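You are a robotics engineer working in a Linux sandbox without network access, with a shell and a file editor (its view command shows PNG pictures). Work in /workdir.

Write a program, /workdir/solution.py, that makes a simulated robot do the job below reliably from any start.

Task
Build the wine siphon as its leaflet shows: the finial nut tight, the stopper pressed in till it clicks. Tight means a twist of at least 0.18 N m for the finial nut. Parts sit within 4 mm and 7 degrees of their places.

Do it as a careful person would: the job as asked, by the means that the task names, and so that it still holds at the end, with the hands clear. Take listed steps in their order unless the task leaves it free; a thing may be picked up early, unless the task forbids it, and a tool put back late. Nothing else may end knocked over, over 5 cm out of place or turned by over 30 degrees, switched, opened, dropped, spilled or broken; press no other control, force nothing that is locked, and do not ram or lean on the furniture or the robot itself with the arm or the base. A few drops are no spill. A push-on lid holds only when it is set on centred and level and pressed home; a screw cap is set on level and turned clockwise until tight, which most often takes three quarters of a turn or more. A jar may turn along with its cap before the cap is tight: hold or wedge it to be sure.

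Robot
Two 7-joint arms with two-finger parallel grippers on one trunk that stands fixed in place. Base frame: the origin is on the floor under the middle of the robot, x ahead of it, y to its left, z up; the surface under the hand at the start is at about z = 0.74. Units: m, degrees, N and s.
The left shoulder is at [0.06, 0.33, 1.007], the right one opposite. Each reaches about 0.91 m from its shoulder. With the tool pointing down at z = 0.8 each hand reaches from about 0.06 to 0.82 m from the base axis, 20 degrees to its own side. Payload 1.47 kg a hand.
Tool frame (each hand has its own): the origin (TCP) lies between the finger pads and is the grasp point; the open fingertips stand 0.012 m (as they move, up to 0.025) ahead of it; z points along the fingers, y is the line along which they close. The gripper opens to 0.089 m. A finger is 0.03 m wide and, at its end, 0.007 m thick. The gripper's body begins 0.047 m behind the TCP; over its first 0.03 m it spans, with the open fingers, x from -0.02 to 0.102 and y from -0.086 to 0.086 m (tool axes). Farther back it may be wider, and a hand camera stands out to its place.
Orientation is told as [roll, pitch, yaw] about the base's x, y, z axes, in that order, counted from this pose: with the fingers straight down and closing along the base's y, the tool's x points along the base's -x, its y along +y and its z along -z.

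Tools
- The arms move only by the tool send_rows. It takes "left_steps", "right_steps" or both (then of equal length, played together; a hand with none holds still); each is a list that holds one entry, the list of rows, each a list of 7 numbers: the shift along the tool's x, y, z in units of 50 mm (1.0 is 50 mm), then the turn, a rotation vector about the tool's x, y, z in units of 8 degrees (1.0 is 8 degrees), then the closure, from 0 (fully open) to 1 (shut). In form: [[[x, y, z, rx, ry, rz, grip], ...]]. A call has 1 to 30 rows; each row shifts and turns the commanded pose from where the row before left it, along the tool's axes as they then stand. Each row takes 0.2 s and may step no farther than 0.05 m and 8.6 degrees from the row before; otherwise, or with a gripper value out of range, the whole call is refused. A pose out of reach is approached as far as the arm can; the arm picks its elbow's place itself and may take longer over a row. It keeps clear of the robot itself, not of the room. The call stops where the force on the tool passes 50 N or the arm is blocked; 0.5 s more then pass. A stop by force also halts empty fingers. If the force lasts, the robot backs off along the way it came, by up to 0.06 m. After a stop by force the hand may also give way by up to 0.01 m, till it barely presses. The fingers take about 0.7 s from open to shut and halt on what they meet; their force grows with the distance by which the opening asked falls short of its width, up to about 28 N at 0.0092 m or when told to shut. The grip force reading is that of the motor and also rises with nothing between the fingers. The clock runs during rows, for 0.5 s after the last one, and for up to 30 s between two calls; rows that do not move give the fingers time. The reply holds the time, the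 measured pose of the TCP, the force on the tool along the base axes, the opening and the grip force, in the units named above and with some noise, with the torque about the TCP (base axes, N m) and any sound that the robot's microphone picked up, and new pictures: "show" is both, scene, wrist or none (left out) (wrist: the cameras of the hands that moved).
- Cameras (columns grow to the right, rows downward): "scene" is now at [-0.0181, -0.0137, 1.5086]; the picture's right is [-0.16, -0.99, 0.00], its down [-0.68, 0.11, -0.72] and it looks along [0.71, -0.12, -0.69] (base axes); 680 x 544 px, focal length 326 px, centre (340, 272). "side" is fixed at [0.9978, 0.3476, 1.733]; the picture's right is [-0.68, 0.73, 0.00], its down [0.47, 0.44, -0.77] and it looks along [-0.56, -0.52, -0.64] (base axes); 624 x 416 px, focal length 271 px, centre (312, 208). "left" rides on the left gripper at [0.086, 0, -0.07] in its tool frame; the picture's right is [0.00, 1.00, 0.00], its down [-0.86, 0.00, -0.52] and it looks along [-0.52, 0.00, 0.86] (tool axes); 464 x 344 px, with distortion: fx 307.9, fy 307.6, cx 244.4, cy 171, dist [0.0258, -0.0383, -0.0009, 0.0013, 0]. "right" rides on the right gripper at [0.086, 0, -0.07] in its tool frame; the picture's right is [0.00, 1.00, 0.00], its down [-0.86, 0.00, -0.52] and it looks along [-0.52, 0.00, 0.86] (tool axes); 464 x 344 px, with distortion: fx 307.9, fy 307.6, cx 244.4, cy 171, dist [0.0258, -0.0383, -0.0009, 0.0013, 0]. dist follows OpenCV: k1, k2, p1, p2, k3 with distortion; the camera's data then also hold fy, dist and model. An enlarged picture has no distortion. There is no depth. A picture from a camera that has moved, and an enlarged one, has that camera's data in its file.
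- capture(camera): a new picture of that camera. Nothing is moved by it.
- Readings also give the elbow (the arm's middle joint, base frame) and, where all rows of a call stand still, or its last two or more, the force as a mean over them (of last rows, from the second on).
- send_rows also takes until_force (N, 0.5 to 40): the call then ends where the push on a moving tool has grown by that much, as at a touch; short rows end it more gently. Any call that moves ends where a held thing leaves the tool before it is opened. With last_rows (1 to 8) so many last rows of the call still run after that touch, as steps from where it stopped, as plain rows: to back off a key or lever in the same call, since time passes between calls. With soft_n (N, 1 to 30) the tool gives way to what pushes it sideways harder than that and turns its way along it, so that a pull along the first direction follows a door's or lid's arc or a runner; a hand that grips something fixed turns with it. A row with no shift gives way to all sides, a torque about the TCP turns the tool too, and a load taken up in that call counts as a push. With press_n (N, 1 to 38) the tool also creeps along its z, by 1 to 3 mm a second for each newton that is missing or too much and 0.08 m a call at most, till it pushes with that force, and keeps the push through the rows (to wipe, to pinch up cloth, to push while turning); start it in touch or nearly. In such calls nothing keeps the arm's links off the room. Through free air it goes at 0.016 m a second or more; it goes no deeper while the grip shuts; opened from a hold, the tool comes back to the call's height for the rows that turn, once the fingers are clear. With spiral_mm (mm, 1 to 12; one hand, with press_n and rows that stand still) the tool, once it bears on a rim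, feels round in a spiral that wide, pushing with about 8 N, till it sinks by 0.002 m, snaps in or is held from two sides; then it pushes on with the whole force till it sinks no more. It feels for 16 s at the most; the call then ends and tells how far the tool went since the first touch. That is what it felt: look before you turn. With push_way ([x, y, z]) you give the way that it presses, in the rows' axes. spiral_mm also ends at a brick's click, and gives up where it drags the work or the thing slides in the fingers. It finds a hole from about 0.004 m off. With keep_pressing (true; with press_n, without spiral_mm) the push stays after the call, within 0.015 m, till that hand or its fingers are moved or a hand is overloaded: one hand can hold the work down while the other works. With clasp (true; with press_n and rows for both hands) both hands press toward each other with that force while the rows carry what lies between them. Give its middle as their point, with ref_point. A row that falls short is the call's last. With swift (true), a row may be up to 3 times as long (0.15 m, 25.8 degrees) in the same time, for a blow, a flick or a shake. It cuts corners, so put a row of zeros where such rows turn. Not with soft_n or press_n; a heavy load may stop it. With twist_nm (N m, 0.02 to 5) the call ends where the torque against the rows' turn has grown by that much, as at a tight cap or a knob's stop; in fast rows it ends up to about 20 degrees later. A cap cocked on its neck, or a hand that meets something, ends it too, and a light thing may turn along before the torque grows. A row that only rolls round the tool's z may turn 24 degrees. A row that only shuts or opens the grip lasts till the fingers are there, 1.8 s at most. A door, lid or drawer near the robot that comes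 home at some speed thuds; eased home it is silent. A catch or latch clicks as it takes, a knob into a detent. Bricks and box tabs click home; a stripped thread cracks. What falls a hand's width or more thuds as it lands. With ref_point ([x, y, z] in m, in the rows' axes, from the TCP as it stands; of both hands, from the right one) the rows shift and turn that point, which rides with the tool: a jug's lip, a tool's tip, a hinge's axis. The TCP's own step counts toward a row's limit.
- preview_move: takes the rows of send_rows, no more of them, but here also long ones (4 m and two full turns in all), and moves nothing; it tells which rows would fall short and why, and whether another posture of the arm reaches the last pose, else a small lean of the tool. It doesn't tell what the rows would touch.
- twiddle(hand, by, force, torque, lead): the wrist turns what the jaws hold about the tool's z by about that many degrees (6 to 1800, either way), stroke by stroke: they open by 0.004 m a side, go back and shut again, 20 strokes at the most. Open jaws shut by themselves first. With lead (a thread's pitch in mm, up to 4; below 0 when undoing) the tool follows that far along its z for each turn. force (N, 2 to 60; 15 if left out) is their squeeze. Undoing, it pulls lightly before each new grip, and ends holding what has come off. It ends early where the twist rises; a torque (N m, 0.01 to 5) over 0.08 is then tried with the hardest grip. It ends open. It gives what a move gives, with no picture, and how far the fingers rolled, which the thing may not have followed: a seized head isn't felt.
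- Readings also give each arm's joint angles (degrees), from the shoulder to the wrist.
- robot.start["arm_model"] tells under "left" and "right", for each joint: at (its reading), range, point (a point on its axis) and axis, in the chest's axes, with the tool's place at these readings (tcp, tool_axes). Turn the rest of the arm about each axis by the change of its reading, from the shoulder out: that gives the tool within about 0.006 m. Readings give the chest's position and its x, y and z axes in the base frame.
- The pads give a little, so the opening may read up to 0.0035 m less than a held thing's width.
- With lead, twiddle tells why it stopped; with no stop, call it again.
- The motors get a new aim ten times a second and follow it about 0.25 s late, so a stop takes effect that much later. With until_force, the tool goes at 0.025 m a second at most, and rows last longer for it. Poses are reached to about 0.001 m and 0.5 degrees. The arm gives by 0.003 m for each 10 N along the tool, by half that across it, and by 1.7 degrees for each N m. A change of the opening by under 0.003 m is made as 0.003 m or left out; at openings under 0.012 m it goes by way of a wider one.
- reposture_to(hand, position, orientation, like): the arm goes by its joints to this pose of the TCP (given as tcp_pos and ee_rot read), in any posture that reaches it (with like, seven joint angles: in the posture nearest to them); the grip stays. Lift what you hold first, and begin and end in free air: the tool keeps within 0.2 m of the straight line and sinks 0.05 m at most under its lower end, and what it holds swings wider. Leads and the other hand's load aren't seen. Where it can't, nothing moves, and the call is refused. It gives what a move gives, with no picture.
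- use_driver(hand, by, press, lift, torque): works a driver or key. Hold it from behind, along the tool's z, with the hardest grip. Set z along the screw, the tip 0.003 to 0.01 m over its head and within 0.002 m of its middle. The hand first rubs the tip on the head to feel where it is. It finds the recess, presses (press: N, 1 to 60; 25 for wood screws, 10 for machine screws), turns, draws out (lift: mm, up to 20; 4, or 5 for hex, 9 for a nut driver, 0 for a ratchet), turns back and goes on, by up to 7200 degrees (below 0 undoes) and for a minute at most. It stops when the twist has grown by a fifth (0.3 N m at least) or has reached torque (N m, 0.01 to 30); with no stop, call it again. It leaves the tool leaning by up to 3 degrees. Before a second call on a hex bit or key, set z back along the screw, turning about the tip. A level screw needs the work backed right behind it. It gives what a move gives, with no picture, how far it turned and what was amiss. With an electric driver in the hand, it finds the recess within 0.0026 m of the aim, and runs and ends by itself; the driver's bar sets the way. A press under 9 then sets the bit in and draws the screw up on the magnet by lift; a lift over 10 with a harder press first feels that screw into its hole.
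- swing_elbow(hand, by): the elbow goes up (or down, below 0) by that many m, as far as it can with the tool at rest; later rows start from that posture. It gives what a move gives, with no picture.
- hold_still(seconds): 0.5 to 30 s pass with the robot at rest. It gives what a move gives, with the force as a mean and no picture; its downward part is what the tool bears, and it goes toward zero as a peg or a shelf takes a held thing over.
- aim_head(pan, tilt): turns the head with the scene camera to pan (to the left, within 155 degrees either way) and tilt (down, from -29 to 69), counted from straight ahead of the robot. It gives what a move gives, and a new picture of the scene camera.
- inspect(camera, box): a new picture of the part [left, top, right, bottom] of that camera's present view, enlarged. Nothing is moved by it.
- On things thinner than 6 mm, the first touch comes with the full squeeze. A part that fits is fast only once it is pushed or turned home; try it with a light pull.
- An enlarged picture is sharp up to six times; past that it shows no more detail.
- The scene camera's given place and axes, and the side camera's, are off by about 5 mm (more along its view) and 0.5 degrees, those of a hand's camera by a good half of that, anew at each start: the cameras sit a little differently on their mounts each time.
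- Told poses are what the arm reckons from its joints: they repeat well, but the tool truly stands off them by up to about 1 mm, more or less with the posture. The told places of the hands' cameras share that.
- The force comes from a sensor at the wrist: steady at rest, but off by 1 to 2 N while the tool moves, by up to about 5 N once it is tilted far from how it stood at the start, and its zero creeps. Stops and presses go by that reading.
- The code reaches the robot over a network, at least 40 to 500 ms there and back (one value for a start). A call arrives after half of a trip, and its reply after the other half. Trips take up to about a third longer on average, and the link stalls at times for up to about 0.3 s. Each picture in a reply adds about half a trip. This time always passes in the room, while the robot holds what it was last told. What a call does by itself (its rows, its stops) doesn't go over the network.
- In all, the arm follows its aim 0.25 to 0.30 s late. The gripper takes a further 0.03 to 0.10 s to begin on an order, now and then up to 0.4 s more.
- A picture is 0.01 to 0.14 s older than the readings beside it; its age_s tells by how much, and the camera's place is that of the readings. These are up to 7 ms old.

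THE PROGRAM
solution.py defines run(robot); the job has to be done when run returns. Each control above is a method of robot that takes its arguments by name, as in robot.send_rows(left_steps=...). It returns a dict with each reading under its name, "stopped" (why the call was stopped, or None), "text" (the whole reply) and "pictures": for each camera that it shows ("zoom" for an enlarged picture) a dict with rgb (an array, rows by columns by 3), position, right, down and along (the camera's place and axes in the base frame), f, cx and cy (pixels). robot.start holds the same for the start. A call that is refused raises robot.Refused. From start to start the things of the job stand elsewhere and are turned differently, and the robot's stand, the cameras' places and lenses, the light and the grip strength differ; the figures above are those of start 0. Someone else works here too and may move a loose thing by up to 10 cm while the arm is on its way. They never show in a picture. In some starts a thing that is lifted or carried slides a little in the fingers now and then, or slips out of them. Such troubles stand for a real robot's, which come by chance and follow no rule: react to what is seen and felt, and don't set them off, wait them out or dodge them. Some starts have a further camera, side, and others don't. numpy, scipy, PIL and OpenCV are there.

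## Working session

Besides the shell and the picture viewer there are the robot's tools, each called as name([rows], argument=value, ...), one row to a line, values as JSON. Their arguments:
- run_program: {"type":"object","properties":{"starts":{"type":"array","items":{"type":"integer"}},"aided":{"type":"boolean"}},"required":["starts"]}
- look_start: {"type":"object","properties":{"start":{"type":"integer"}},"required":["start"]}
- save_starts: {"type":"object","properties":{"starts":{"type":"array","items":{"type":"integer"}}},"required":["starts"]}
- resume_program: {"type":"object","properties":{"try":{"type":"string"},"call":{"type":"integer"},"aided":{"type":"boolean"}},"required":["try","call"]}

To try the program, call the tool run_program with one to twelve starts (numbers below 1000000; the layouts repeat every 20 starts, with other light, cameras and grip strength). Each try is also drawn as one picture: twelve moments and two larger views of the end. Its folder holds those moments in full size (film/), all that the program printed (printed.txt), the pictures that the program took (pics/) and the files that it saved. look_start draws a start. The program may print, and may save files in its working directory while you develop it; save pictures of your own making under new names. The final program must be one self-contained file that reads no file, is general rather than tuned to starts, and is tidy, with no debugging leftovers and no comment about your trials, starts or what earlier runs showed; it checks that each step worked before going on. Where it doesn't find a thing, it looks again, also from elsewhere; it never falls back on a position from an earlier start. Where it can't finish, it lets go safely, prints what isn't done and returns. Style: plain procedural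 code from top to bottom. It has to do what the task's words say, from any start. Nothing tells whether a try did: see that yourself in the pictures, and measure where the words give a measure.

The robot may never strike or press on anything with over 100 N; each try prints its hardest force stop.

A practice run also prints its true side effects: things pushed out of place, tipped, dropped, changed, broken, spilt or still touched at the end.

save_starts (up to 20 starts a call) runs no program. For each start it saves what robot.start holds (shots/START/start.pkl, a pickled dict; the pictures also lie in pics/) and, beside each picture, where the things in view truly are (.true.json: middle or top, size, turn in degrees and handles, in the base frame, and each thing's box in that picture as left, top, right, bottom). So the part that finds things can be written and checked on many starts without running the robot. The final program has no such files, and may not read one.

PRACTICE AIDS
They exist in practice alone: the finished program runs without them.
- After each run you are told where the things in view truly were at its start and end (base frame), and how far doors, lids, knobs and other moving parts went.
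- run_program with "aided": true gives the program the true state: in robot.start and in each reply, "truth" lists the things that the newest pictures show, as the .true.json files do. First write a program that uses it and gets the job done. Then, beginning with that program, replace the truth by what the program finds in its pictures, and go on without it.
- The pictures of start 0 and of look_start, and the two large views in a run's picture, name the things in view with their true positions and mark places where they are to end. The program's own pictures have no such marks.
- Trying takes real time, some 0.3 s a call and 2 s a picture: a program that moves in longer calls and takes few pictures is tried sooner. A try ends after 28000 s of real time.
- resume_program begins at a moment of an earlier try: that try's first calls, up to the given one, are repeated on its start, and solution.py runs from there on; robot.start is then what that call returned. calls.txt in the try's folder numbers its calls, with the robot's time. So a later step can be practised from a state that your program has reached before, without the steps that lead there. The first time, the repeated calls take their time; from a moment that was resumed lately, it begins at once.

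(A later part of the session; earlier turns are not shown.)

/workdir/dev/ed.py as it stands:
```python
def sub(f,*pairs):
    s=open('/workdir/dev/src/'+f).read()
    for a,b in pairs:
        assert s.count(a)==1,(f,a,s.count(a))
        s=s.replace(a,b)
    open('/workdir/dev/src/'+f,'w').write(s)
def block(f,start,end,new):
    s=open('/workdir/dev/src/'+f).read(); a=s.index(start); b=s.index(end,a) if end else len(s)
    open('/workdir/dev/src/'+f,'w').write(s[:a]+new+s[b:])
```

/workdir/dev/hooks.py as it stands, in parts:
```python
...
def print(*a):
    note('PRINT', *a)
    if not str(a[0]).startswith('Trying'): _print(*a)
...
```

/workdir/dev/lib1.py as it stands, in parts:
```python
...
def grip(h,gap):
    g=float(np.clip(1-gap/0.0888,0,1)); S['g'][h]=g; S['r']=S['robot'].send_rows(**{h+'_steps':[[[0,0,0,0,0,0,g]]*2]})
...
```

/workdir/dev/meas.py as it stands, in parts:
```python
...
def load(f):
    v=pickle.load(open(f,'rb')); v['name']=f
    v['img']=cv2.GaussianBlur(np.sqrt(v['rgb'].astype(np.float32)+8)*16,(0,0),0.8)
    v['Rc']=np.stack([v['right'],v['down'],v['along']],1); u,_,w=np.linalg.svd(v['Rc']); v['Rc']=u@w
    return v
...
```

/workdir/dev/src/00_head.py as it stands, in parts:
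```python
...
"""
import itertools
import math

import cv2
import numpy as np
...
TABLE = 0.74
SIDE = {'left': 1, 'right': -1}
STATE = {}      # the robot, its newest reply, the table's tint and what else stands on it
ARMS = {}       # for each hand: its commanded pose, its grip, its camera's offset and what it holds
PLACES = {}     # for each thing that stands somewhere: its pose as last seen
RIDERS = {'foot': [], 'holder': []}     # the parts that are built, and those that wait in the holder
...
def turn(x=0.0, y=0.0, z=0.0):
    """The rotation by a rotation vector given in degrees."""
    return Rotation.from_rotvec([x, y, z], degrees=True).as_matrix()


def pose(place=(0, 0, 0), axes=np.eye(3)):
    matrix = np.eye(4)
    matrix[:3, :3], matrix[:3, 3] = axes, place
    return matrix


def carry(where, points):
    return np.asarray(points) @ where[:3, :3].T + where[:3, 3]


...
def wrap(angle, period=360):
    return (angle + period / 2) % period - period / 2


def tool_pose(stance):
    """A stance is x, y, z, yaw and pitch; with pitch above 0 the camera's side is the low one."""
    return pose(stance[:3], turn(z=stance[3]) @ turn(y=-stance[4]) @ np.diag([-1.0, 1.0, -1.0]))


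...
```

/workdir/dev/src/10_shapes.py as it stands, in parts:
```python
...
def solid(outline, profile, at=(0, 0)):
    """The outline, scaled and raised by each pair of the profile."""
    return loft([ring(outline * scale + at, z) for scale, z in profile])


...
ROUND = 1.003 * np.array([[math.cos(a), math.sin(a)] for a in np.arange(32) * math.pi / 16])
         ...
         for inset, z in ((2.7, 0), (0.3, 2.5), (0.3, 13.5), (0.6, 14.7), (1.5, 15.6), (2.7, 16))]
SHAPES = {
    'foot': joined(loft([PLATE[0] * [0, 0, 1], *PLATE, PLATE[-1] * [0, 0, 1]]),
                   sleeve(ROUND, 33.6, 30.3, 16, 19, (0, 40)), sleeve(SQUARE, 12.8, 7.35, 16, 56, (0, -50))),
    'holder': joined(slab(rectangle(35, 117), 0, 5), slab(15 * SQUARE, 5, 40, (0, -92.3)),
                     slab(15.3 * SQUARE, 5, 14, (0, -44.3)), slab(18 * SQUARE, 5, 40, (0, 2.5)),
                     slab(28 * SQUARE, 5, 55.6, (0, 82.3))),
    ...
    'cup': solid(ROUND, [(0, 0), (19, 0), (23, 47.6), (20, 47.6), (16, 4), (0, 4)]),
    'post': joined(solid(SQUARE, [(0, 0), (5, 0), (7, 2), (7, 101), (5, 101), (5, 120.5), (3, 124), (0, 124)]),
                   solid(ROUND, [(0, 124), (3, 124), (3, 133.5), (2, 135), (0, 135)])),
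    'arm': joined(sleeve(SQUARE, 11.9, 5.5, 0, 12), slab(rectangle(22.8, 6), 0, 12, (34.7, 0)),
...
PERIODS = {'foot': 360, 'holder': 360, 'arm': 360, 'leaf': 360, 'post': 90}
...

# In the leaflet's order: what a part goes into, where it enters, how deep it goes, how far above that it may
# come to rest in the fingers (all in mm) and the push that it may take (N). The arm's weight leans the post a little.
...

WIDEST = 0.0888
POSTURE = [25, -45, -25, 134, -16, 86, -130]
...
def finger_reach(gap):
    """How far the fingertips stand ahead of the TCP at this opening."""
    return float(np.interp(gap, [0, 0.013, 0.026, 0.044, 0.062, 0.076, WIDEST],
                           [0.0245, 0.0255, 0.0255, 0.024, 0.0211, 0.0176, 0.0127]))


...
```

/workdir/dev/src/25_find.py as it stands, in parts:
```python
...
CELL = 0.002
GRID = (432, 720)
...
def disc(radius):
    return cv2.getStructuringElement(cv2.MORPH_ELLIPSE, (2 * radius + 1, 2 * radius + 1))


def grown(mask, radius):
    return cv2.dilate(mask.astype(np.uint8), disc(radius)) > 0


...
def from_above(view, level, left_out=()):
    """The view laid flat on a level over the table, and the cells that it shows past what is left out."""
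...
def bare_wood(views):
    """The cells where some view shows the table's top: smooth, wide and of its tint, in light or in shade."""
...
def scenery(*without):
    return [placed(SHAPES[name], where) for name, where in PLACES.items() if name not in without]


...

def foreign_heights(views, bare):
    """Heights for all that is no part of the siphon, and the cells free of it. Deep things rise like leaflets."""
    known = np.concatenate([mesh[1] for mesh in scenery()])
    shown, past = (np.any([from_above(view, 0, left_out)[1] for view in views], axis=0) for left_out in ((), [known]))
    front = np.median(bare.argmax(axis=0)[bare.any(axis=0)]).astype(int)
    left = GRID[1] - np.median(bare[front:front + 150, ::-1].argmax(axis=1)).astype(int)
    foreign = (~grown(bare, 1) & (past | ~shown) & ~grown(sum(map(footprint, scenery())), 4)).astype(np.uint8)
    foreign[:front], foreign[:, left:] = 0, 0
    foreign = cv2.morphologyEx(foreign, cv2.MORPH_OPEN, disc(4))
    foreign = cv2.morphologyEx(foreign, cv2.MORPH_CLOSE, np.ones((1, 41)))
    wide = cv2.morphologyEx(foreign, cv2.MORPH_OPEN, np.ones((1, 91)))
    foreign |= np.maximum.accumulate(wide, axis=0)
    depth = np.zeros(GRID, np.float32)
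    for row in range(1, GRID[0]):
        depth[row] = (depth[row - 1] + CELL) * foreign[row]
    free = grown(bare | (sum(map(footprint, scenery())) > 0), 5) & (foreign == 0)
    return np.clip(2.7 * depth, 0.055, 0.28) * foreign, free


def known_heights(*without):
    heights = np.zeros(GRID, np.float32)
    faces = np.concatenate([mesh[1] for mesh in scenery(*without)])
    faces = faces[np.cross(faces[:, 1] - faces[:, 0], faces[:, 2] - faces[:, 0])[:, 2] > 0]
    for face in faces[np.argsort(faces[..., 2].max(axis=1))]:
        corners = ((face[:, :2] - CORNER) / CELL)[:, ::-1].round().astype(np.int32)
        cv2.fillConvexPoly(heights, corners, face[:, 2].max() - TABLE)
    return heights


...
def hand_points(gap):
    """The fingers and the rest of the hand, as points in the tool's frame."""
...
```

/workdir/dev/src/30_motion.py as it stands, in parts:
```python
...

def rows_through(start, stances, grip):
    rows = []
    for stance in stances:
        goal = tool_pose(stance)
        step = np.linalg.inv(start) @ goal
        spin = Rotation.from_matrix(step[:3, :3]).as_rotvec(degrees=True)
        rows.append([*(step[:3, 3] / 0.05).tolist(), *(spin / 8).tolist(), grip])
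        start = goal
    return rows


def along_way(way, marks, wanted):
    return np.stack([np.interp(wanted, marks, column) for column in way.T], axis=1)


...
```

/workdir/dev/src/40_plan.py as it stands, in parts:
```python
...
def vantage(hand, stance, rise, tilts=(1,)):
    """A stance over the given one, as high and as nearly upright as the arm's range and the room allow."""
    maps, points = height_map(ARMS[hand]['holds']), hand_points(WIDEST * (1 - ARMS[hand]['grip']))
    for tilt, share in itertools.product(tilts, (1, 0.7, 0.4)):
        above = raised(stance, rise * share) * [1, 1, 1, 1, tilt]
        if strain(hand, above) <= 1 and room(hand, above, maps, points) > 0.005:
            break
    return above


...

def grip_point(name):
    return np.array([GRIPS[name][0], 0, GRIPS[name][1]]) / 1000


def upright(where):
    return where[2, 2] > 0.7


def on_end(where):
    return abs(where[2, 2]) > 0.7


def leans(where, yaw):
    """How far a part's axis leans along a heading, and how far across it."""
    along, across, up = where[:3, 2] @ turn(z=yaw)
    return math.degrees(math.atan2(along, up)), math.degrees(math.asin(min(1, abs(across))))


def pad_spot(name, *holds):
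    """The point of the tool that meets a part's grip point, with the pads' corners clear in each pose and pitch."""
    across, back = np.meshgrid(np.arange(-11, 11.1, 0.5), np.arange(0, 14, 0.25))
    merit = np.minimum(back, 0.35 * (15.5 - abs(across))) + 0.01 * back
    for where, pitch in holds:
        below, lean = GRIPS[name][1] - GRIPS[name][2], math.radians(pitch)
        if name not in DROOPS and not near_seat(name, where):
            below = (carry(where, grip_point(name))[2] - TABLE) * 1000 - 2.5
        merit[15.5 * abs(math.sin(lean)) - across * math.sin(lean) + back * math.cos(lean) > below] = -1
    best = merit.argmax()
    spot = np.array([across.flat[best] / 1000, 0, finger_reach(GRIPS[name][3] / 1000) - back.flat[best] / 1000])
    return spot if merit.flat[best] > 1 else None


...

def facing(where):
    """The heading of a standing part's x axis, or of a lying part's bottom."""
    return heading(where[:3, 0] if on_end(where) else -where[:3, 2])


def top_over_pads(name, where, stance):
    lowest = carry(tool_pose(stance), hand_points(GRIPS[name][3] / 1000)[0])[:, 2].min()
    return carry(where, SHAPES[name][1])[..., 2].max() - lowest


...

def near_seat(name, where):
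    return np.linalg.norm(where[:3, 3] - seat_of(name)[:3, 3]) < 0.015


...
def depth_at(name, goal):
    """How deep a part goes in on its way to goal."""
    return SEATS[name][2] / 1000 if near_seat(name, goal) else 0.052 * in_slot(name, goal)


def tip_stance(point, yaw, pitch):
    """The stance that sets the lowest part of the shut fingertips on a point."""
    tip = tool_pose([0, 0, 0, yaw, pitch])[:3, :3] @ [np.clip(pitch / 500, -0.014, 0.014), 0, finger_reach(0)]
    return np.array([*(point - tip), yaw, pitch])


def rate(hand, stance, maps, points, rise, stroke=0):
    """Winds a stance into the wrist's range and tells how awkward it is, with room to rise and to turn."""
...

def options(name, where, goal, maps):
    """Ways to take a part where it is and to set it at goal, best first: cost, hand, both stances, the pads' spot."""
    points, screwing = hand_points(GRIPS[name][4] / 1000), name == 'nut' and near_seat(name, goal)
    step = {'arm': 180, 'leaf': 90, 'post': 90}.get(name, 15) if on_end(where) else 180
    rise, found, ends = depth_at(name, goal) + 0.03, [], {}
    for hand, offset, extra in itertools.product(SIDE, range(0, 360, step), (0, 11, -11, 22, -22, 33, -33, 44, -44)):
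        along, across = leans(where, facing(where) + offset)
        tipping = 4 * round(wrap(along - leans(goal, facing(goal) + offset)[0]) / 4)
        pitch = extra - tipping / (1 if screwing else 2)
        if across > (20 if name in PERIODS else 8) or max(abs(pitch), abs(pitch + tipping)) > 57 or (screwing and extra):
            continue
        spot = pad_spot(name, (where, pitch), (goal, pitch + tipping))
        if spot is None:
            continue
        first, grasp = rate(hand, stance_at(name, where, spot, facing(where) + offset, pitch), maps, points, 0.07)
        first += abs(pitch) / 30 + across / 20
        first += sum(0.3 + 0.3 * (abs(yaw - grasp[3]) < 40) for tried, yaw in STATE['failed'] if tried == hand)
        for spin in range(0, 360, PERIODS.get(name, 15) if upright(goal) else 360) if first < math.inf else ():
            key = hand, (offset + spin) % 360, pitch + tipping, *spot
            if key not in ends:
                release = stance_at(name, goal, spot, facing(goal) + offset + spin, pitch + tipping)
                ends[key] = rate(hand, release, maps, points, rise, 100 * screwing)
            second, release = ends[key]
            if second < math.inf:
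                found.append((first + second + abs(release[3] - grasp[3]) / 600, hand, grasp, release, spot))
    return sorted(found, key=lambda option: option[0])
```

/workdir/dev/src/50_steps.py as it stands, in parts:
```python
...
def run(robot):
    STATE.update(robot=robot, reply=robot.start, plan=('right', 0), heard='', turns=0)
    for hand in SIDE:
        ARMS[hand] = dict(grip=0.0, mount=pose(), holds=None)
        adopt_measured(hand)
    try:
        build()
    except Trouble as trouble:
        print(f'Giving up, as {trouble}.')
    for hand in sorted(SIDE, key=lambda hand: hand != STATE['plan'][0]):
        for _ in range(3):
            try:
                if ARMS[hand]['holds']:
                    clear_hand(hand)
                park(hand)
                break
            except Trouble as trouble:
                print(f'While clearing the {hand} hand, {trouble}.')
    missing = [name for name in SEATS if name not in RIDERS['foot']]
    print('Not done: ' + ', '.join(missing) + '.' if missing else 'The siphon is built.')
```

```bash
cd /workdir/runs; ls 023_start213 | grep -v "^v" ; grep -n -A3 twiddle 023_start213/calls.txt | cut -c1-260 | head -30; grep -E "twiddle|gripped" 023_start213/log.txt | cut -c1-200; grep -h "gripped" 02[013]*/log.txt | awk '{print $4, $5*1000}' | sort | awk '{n[$1]++; s[$1]+=$2; if(!($1 in mn)||$2<mn[$1])mn[$1]=$2; if($2>mx[$1])mx[$1]=$2} END{for(k in n)print k,n[k],s[k]/n[k],mn[k],mx[k]}'; cd ../dev; python3 - <<'E'
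import glob,pickle,collections
D=collections.defaultdict(list)
for d in sorted(glob.glob('/workdir/runs/02[013]*')):
    L=[l.split() for l in open(d+'/log.txt') if ' gripped ' in l]
    for f in sorted(glob.glob(d+'/v*.pkl'))[8:]:
        p=pickle.load(open(f,'rb')); n=int(f[-7:-4])
        if p['holds']:
            g=[float(l[4]) for l in L if int(l[1][1:])<n][-1]; D[p['holds']].append(round((p['gap']-g)*1000,1))
for k,v in D.items(): v=sorted(v); print(k,v[:5],v[-5:])
E
```

```text
calls.txt
film
film.png
log.txt
pics
printed.txt
solution.py
world2.pkl
213:213 535.2 s twiddle
214-214 541.7 s send_rows
215:215 571.9 s twiddle
216-216 578.5 s send_rows
217:217 608.2 s twiddle
218-218 614.8 s send_rows
219:219 645.1 s twiddle
220-220 651.6 s send_rows
221:221 664.5 s twiddle
222-222 666.0 s send_rows
223-223 668.8 s send_rows
224-224 669.1 s inspect
 108.2 L10 gripped nut 0.0268 [-0.  -0.1 -0.4  0.3  0.1] [ 32.  29. -16. 118.  13.  23.   1.] [ 0.23 -0.24  1.24]
 149.7 L14 gripped nut 0.0268 [-0.4 -0.3  0.5  0.1  0.1] [  5.  11.  17. 143. -64.  41. -42.] [ 0.16 -0.3   1.28]
 192.5 L18 gripped dish 0.0559 [-0.4 -0.6  0.8  0.   0. ] [  6.  37.  31. 108. -27.  43. -98.] [ 0.27 -0.28  1.22]
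 310.3 L31 gripped cup 0.0456 [-0.7  0.  -0.1 -0.1 -0. ] [  32.   21.    2.  120.   -1.   39. -119.] [0.19 0.25 1.26]
 350.7 L36 gripped post 0.0139 [-0.9 -0.4 -0.5  0.   0. ] [ 14.  34.  -4.  92.  30.  55. -99.] [0.26 0.28 1.22]
 400.8 L41 gripped arm 0.012 [-0.   0.8  0.6 -0.3 -0.3] [  22.   47.  -26.   88.   24.   51. -131.] [ 0.3  -0.26  1.17]
 440.0 L46 gripped leaf 0.024 [ 1.1  1.6 -0.  -0.4 -0.5] [  49.   19.  -31.  133.   18.   31. -105.] [ 0.17 -0.24  1.27]
 482.6 L51 gripped nut 0.0264 [ 0.1  1.7  0.1 -0.4 -0.4] [  52.   13.  -41.  143.   18.   28. -139.] [ 0.15 -0.27  1.28]
 535.2 L53 twiddle 540.0  [  -0.8    0.2   -1.7 -179.7   -0.7]
 571.9 L53 twiddle 1080.0  [  -0.1   -0.4   -2.7 -180.1    0.1]
 608.2 L53 twiddle 1620.0  [  -0.3   -1.9   -4.5 -180.4    0.1]
 645.1 L53 twiddle 2160.0  [  -0.3   -1.    -4.8 -179.9    0.2]
 651.6 L53 STOP twiddle the twist at the wrist rose to the torque asked for
 664.5 L53 twiddle 2181.0 the twist at the wrist rose to the torque asked for [ -0.4  -2.4  -5.  -37.1   0.3]
 687.7 L56 gripped cork 0.0583 [ 0.7 -1.2  0.4  0.4  0.2] [ -14.   15.   13.  136.   -6.   30. -116.] [ 0.18 -0.35  1.28]
 745.9 L62 gripped flask 0.0304 [-0.4  0.5  0.6 -0.1  0.1] [  28.   23.  -23.  104.  -15.   47. -105.] [0.21 0.27 1.26]
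 806.6 L68 gripped tube 0.0316 [ 0.7  0.3  0.6 -0.1  0.1] [  33.   28.  -22.  108.  -15.   35. -111.] [0.22 0.25 1.24]
 866.8 L74 gripped stopper 0.0252 [ 2.3  0.4  0.2 -0.  -0.1] [  14.   39.   -9.   94.   37.   51. -109.] [0.28 0.28 1.2 ]
 941.8 L78 END real 1358 {'send_rows': 816, 'reposture_to': 11, 'inspect': 127, 'preview_move': 44, 'twiddle': 146, 'hold_still': 1} cpu 107
dish 34 57.2088 55.9 58.1
nut 77 26.7558 26.2 27.2
flask 33 30.3879 29.6 30.8
cork 33 59.2061 58 60.2
arm 33 12.003 11.8 12.2
stopper 26 25.3269 25.1 25.6
tube 33 31.5273 30.7 32
leaf 38 24.0421 23.9 25.2
cup 40 45.0175 43.9 45.6
post 45 14.0111 13.9 14.1
nut [0.0, 0.0, 0.0, 0.0, 0.0] [0.0, 0.0, 0.0, 0.0, 0.0]
dish [-0.7, -0.7, -0.7, -0.7, -0.5] [0.0, 0.0, 0.0, 0.0, 0.0]
cup [-0.4, -0.4, -0.3, -0.3, 0.0] [0.0, 0.0, 0.0, 0.0, 0.0]
post [-8.4, 0.0, 0.0, 0.0, 0.0] [0.0, 0.0, 0.0, 0.0, 0.0]
arm [0.0, 0.0, 0.0, 0.0, 0.0] [0.0, 0.0, 0.0, 0.0, 0.0]
leaf [-0.4, -0.4, 0.0, 0.0, 0.0] [0.0, 0.0, 0.0, 0.0, 0.0]
cork [-0.8, -0.8, -0.8, -0.5, 0.0] [0.0, 0.0, 0.0, 0.0, 0.0]
flask [-0.3, -0.3, -0.3, 0.0, 0.0] [0.0, 0.0, 0.0, 0.0, 0.0]
tube [-0.5, -0.5, -0.5, 0.0, 0.0] [0.0, 0.0, 0.0, 0.0, 0.0]
stopper [0.0, 0.0, 0.0, 0.0, 0.0] [0.0, 0.0, 0.0, 0.0, 0.4]
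```

```bash
cd /workdir/dev; python3 - <<'E'
from ed import *
import re
sub('00_head.py',
('import itertools\nimport math\n','import itertools\nimport math\nfrom collections import namedtuple\n'),
("STATE = {}      # the robot, its newest reply, the table's tint and what else stands on it","STATE = {}      # the robot, its newest reply, the map of the table and how the present step has gone"),
("its commanded pose, its grip, its camera's","its commanded pose and closure, its camera's"))
sub('10_shapes.py',
("SHAPES = {\n","STUD = solid(ROUND, [(0, 124), (3, 124), (3, 133.5), (2, 135), (0, 135)])\nSHAPES = {\n"),
("""(3, 124), (0, 124)]),
                   solid(ROUND, [(0, 124), (3, 124), (3, 133.5), (2, 135), (0, 135)])),""","""(3, 124), (0, 124)]), STUD),"""))
block('10_shapes.py',"# In the leaflet's order","WIDEST = ",'''
# ---------------------------------------------------------------- how the parts are taken and where they go

Seat = namedtuple('Seat', 'parent mouth depth slack push')
Grip = namedtuple('Grip', 'point lowest width opening')
Plan = namedtuple('Plan', 'cost hand grip spot grasp release')


def seat_in(parent, mouth, depth, slack, push):
    """Where a part enters, how deep it goes and how far short of that it may seem (mm), and the push it may get (N)."""
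    return Seat(parent, np.array(mouth) / 1000, depth / 1000, slack / 1000, push)


def grip_at(x, z, lowest, width, opening):
    """Where the pads take a part, how low on it they may come, its width there and the opening around it (mm)."""
    return Grip(np.array([x, 0, z]) / 1000, lowest / 1000, width / 1000, opening / 1000)


# In the leaflet's order. The arm's weight leans the post a little.
SEATS = {'dish': seat_in('foot', (0, 40, 19), 3, 1.4, 3),
         'cup': seat_in('foot', (0, 40, 30), 10, 2.8, 3),
         'post': seat_in('foot', (0, -50, 56), 40, 3.5, 10),
         'arm': seat_in('foot', (0, -49.7, 151), 34, 3.5, 10),
         'leaf': seat_in('foot', (0, -48.7, 151), 22, 5.6, 8),
         'nut': seat_in('foot', (0, -48.6, 151), 3.5, 2.2, 3),
         'cork': seat_in('arm', (90, 0, 12), 8, 2.5, 3),
         'flask': seat_in('cork', (0, 0, 18), 50, 3.5, 6),
         'tube': seat_in('flask', (0, 0, 154), 70, 3.5, 6),
         'stopper': seat_in('tube', (0, 0, 82), 7.3, 2.5, 6)}
SEAT_YAWS = {'arm': 90, 'leaf': -90}
DROOPS = {'arm': pose([0, 0, 0.001], turn(y=4.2)), 'leaf': pose([0, 0, 0.004], turn(y=13))}    # until the nut is tight
MAY_LEAN = {'dish': 2.4, 'arm': 9, 'leaf': 20}
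MAY_STRAY = {'cup': 0.0028}
PLAY = {'cork': 0.0012, 'flask': 0.0007, 'tube': 0.0015, 'stopper': 0.0015}
THREAD = 0.0062

# The first grip is the usual one. The others free a part that has fallen into a tight place.
GRIPS = {'dish': [grip_at(0, 9.5, 5, 58, opening) for opening in (76, 67)],
         'cup': [grip_at(0, 42, 28, 45, opening) for opening in (66, 55)],
         'post': [grip_at(0, 92, 60, 14, 34), *(grip_at(0, z, z - 20, 14, 26) for z in (92, 70, 48, 26))],
         'arm': [grip_at(35, 7, 2, 12, 32), grip_at(35, 7, 2, 12, 22), grip_at(90, 7, 2, 66, 78)],
         'leaf': [grip_at(0, 8.5, 4.5, 24, opening) for opening in (44, 33)],
         'nut': [grip_at(0, 19.7, 2.5, 27, opening) for opening in (46, 35)],
         'cork': [grip_at(0, 14, 10, 60, opening) for opening in (78, 69)],
         'flask': [grip_at(0, 144, 132, 31, opening) for opening in (52, 41)],
         'tube': [grip_at(0, 77, 71.5, 32, 48), *(grip_at(0, z, z - 10, 21, 32) for z in (48, 25))],
         'stopper': [grip_at(0, 18, 11.5, 26, opening) for opening in (40, 34)]}

''')
# ---- map
block('25_find.py',"def foreign_heights","def known_heights",'''def chart(views):
    """Adds views to the map of the table: where it is free, and how high the things are that are no parts.

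    Deep things are taken to rise like standing leaflets.
    """
    known = np.concatenate([mesh[1] for mesh in scenery()])
    layers = [bare_wood(views), sum(map(footprint, scenery())) > 0]
    layers += [np.any([from_above(view, 0, left_out)[1] for view in views], axis=0) for left_out in ((), [known])]
    bare, under, shown, past = STATE['seen'] = STATE.get('seen', False) | np.array(layers)
    front = np.median(bare.argmax(axis=0)[bare.any(axis=0)]).astype(int)
    left = GRID[1] - np.median(bare[front:front + 150, ::-1].argmax(axis=1)).astype(int)
    foreign = (~grown(bare, 1) & (past | ~shown) & ~grown(under, 4)).astype(np.uint8)
    foreign[:front], foreign[:, left:] = 0, 0
    foreign = cv2.morphologyEx(foreign, cv2.MORPH_OPEN, disc(4))
    foreign = cv2.morphologyEx(foreign, cv2.MORPH_CLOSE, np.ones((1, 41)))
    wide = cv2.morphologyEx(foreign, cv2.MORPH_OPEN, np.ones((1, 91)))
    foreign |= np.maximum.accumulate(wide, axis=0)
    depth = np.zeros(GRID, np.float32)
    for row in range(1, GRID[0]):
        depth[row] = (depth[row - 1] + CELL) * foreign[row]
    STATE['foreign'] = np.clip(2.7 * depth, 0.055, 0.28) * foreign
    STATE['free'] = grown(bare | under, 5) & (foreign == 0)


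''')
for f in ('30_motion.py','40_plan.py','50_steps.py'):
    s=open('src/'+f).read(); s=s.replace("['grip']","['closure']").replace('grip=0.0','closure=0.0')
    s=s.replace("def rows_through(start, stances, grip)","def rows_through(start, stances, closure)").replace("(spin / 8).tolist(), grip]","(spin / 8).tolist(), closure]")
    open('src/'+f,'w').write(s)
# ---- planning
sub('40_plan.py',
('''def grip_point(name):
    return np.array([GRIPS[name][0], 0, GRIPS[name][1]]) / 1000


''',''),
("    rows = rows_through(ARMS[hand]['aim'], along_way(way, marks, np.linspace(0, marks[-1], 31)[1:]), ARMS[hand]['closure'])\n",
 "    stances = along_way(way, marks, np.linspace(0, marks[-1], 31)[1:])\n    rows = rows_through(ARMS[hand]['aim'], stances, ARMS[hand]['closure'])\n"))
block('40_plan.py',"def pad_spot","def facing",'''def pad_spot(name, grip, *holds):
    """The point of the tool that meets the grip's point, with the pads' corners clear in each pose and pitch."""
    across, back = np.meshgrid(np.arange(-11, 11.1, 0.5), np.arange(0, 14, 0.25))
    merit = np.minimum(back, 0.35 * (15.5 - abs(across))) + 0.01 * back
    for where, pitch in holds:
        below, lean = grip.point[2] - grip.lowest, math.radians(pitch)
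        if name not in DROOPS and not near_seat(name, where):
            below = carry(where, grip.point)[2] - TABLE - 0.0025
        merit[15.5 * abs(math.sin(lean)) - across * math.sin(lean) + back * math.cos(lean) > below * 1000] = -1
    best = merit.argmax()
    spot = np.array([across.flat[best] / 1000, 0, finger_reach(grip.width) - back.flat[best] / 1000])
    return spot if merit.flat[best] > 1 else None


def stance_at(point, spot, yaw, pitch):
    """The stance that brings a spot of the tool to a point."""
    return np.array([*(point - tool_pose([0, 0, 0, yaw, pitch])[:3, :3] @ spot), yaw, pitch])


def fouls(name, grip, where, stance):
    """Tells whether some other piece of a part would meet the fingers or the gripper's body."""
    x, y, z = carry(np.linalg.inv(tool_pose(stance)) @ where, SHAPES[name][0][:, 0]).T
    between = (abs(x) < 0.015) & (z < finger_reach(grip.width) - 0.002)
    return z.min() < -0.044 or abs(y[between]).max(initial=0) > grip.width / 2 + 0.004


def load_points(name, held):
    """A held part as points in the tool's frame. The post may slide down as far as its stud."""
    corners = SHAPES[name][0][:, 0]
    return carry(held, np.vstack([corners, corners - [0, 0, 0.04 * (name == 'post')]]))


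''')
block('40_plan.py',"def top_over_pads","def near_seat",'''def top_over_pads(name, grip, stance):
    lowest = carry(tool_pose(stance), hand_points(grip.width)[0])[:, 2].min()
    return carry(PLACES[name], SHAPES[name][1])[..., 2].max() - lowest


def seat_of(name):
    seat = SEATS[name]
    base = PLACES[seat.parent] if seat.parent in ('foot', *RIDERS['foot']) else seat_of(seat.parent)
    return pose(carry(base, seat.mouth) - [0, 0, seat.depth], turn(z=facing(PLACES['foot']) + SEAT_YAWS.get(name, 0)))


''')
sub('40_plan.py',("SEATS[name][2] / 1000 if near_seat","SEATS[name].depth if near_seat"),
('''    tip = tool_pose([0, 0, 0, yaw, pitch])[:3, :3] @ [np.clip(pitch / 500, -0.014, 0.014), 0, finger_reach(0)]
    return np.array([*(point - tip), yaw, pitch])
''','''    return stance_at(point, [np.clip(pitch / 500, -0.014, 0.014), 0, finger_reach(0)], yaw, pitch)
'''))
block('40_plan.py',"def options",None,'''def options(name, grip, where, goal, maps):
    """Plans to take a part where it is and to set it at goal, the best first."""
    points, screwing = hand_points(grip.opening), name == 'nut' and near_seat(name, goal)
    step = {'arm': 180, 'leaf': 90, 'post': 90}.get(name, 15) if on_end(where) else 180
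    extras = [0] if screwing else [0, 11, -11, 22, -22, 33, -33, 44, -44]
    rise, plans, ends = depth_at(name, goal) + 0.03, [], {}
    for hand, offset, extra in itertools.product(SIDE, range(0, 360, step), extras):
        along, across = leans(where, facing(where) + offset)
        tipping = 4 * round(wrap(along - leans(goal, facing(goal) + offset)[0]) / 4)
        pitch = extra - tipping / (1 if screwing else 2)
        if across > (20 if name in PERIODS else 8) or max(abs(pitch), abs(pitch + tipping)) > 57:
            continue
        spot = pad_spot(name, grip, (where, pitch), (goal, pitch + tipping))
        if spot is None:
            continue
        grasp = stance_at(carry(where, grip.point), spot, facing(where) + offset, pitch)
        first, grasp = rate(hand, grasp, maps, points, 0.07)
        if first == math.inf or fouls(name, grip, where, grasp):
            continue
        first += abs(pitch) / 30 + across / 20
        first += sum(0.3 + 0.3 * (abs(yaw - grasp[3]) < 40) for tried, yaw in STATE['failed'] if tried == hand)
        for spin in range(0, 360, PERIODS.get(name, 15) if upright(goal) else 360):
            key = hand, (offset + spin) % 360, pitch + tipping, *spot
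            if key not in ends:
                release = stance_at(carry(goal, grip.point), spot, facing(goal) + offset + spin, pitch + tipping)
                ends[key] = rate(hand, release, maps, points, rise, 100 * screwing)
            second, release = ends[key]
            if second < math.inf:
                plans.append(Plan(first + second + abs(release[3] - grasp[3]) / 600, hand, grip, spot, grasp, release))
    return sorted(plans, key=lambda plan: plan.cost)
''')
E
cat t_plan.py t_plan2.py inject.py sched.py
```

```text
exec(open('/workdir/dev/common.py').read())
def note(*a): pass
def park(h): ARMS[h]['stance']=lookout(h,0.33,0.42*SIDE[h],TABLE+0.32)
def in_reach(h,s): return True
def reading(h,n): return np.zeros(7)
out=[]
def take(name,hand,g,spot): out.append(f'[{name} {hand[0]}{g[4]:.0f}:{g[3]:.0f}'); return True
def set_down(hand,r,goal): PLACES[cur]=goal; out.append(f'>{r[3]:.0f},{r[4]:.0f}@{goal[0,3]:.2f},{goal[1,3]:.2f}]')
def travel(*a): pass
def drag(n): raise Trouble('drag')
def look(h): pass
def confirm(*a): pass
for f in sorted(sum((glob.glob(f'/workdir/runs/{a}*/world2.pkl') for a in sys.argv[1:]),[])):
    fresh(); P,STATE['foreign'],STATE['free'],STATE['wood']=pickle.load(open(f,'rb')); PLACES.update(P); STATE['failed']=[]
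    for h in SIDE: ARMS[h].update(holds=None,grip=0); park(h)
    out.clear(); t=time.time(); cur='nut'
    try:
        for _ in range(3): stand_up('nut')
    except Trouble as e: out.append('NUTUP-FAIL')
    for cur in SEATS:
        try:
            for _ in range(3):
                plan=choose(cur,seat_of(cur))
                if plan: break
                relay(cur)
            hand,g,r,spot=plan; out.append(f'{cur} {hand[0]}{g[4]:.0f}')
        except Trouble as e: out.append(cur+' FAIL')
        PLACES[cur]=seat_of(cur); RIDERS['foot'].append(cur)
    print(f.split('/')[-2][-3:],' '.join(out),round(time.time()-t),flush=True)
exec(open('/workdir/dev/common.py').read())
def note(*a): pass
def park(h): ARMS[h]['stance']=lookout(h,0.33,0.42*SIDE[h],TABLE+0.32)
def in_reach(h,s): return True
def reading(h,n): return np.zeros(7)
out=[]
def take(name,hand,g,spot): out.append(f'[{hand[0]}{g[4]:.0f}:{g[3]:.0f}')
def set_down(hand,r,goal): PLACES[cur]=goal; RIDERS['holder']+=[cur]*in_slot(cur,goal); out.append(f'>{r[3]:.0f},{r[4]:.0f}@{goal[0,3]:.2f},{goal[1,3]:.2f} t{tilt_of(goal):.0f}]')
def look(h): pass
def confirm(*a): pass
def feel(hand,way,*a):
    if len(way)==2: w=way[1]-way[0]; PLACES[cur]=pose(w[:3])@PLACES[cur]; out.append(f'[drag {hand[0]} {way[0][4]:.0f} {w[:2].round(3)}]')
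    return True
def travel(h,s): ARMS[h]['at']=s
def measured_pose(h): return tool_pose(ARMS[h]['at'])
def move(*a,**k): pass
def adopt_measured(h): pass
def follow(hand,way,**k): w=way-ARMS[hand]['stance']; PLACES[cur]=pose(w[:3])@PLACES[cur]; out.append(f'[drag {hand[0]} {w[:2].round(3)}]')
files=[f for f in sorted(glob.glob('/tmp/fall/*.pkl'),key=lambda f:f[14:]) if not sys.argv[3:] or any(a in f for a in sys.argv[3:])]
for f in files[int(sys.argv[1])::int(sys.argv[2])]:
    run,cur=os.path.basename(f)[:-4].split('_'); where=pickle.load(open(f,'rb'))
    if tilt_of(where)<10 and where[2,3]<TABLE+0.007 and cur not in ('leaf','arm'): continue
    fresh(); P,STATE['foreign'],STATE['free'],STATE['wood']=pickle.load(open(f'/workdir/runs/020_start{run}/world2.pkl','rb')); PLACES.update(P); STATE['failed']=[]
    for h in SIDE: ARMS[h].update(holds=None,grip=0); park(h)
    for n in SEATS:
        if n==cur: break
        PLACES[n]=seat_of(n); RIDERS['foot'].append(n)
    PLACES[cur]=where; out.clear(); t=time.time()
    try:
        for _ in range(4):
            plan=choose(cur,seat_of(cur))
            if plan: break
            relay(cur)
        hand,g,r,spot=plan; out.append(f'{hand[0]}{g[4]:.0f}>{r[4]:.0f} spot {(spot*1000).round(1)}')
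    except (Trouble,TypeError) as e: out.append('FAIL '+str(e))
    print(cur,run,round(tilt_of(where)),centre_of(cur,where).round(2),' '.join(out),round(time.time()-t),flush=True)


# ================================================================ emulated drops
_rng = np.random.default_rng(); _DROP = {}
_move = move
def move(hand, way, pace=0.03):
    arm = ARMS[hand]; name = arm['holds']
    if name and _DROP.get(name):
        mode = _DROP[name][0]; way = np.vstack([arm['stance'], np.atleast_2d(way)]); z0 = arm['origin'][0][2]
        if mode == 'lift':
            h = _rng.uniform(0.03, 0.075); way = np.array([raised(arm['stance'], max(0.002, z0 + h - arm['stance'][2]))])
        elif np.linalg.norm(way[-1, :2] - way[0, :2]) > 0.03:
            way = way[1:max(3, int(len(way) * _rng.uniform(0.2, 0.9)))]
        else:
            return _move(hand, way[1:], pace)
        _DROP[name].pop(0); _move(hand, way, pace)
        g = 1 - min(WIDEST, GRIPS[name][3] / 1000 + 0.006) / WIDEST; j = _rng.normal(size=6) * [0.06, 0.06, 0, 0.25, 0.25, 0.25]; j[2] = -0.1
        j = np.clip(j, -0.5, 0.5)
        call('send_rows', **{hand + '_steps': [[[*j.tolist(), 1.0], [*j.tolist(), g], [*(-j * [1, 1, -1, 1, 1, 1]).tolist(), g], [*(-j * [1, 1, -1, 1, 1, 1]).tolist(), g]]]})
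        adopt_measured(hand); _move(hand, raised(arm['stance'], 0.02)); set_grip(hand, 0)
        note('INJECT', name, mode, round(arm['stance'][2] - z0 - 0.04, 3))
        raise Trouble('an emulated slip')
    return _move(hand, way, pace)
_POOL = [('cup', 'lift'), ('post', 'lift'), ('nut', 'lift'), ('leaf', 'carry'), ('cork', 'carry'), ('dish', 'carry'), ('arm', 'carry'), ('flask', 'lift'), ('tube', 'lift'), ('stopper', 'lift'), ('flask', 'carry'), ('post', 'carry')]
_w = np.array([3, 3, 2, 2, 1.5, 1, 1, 1.5, 3, 4, 1, 0.5])
for _k in _rng.choice(len(_POOL), 4, replace=False, p=_w / _w.sum()): _DROP[_POOL[_k][0]] = [_POOL[_k][1]]
```

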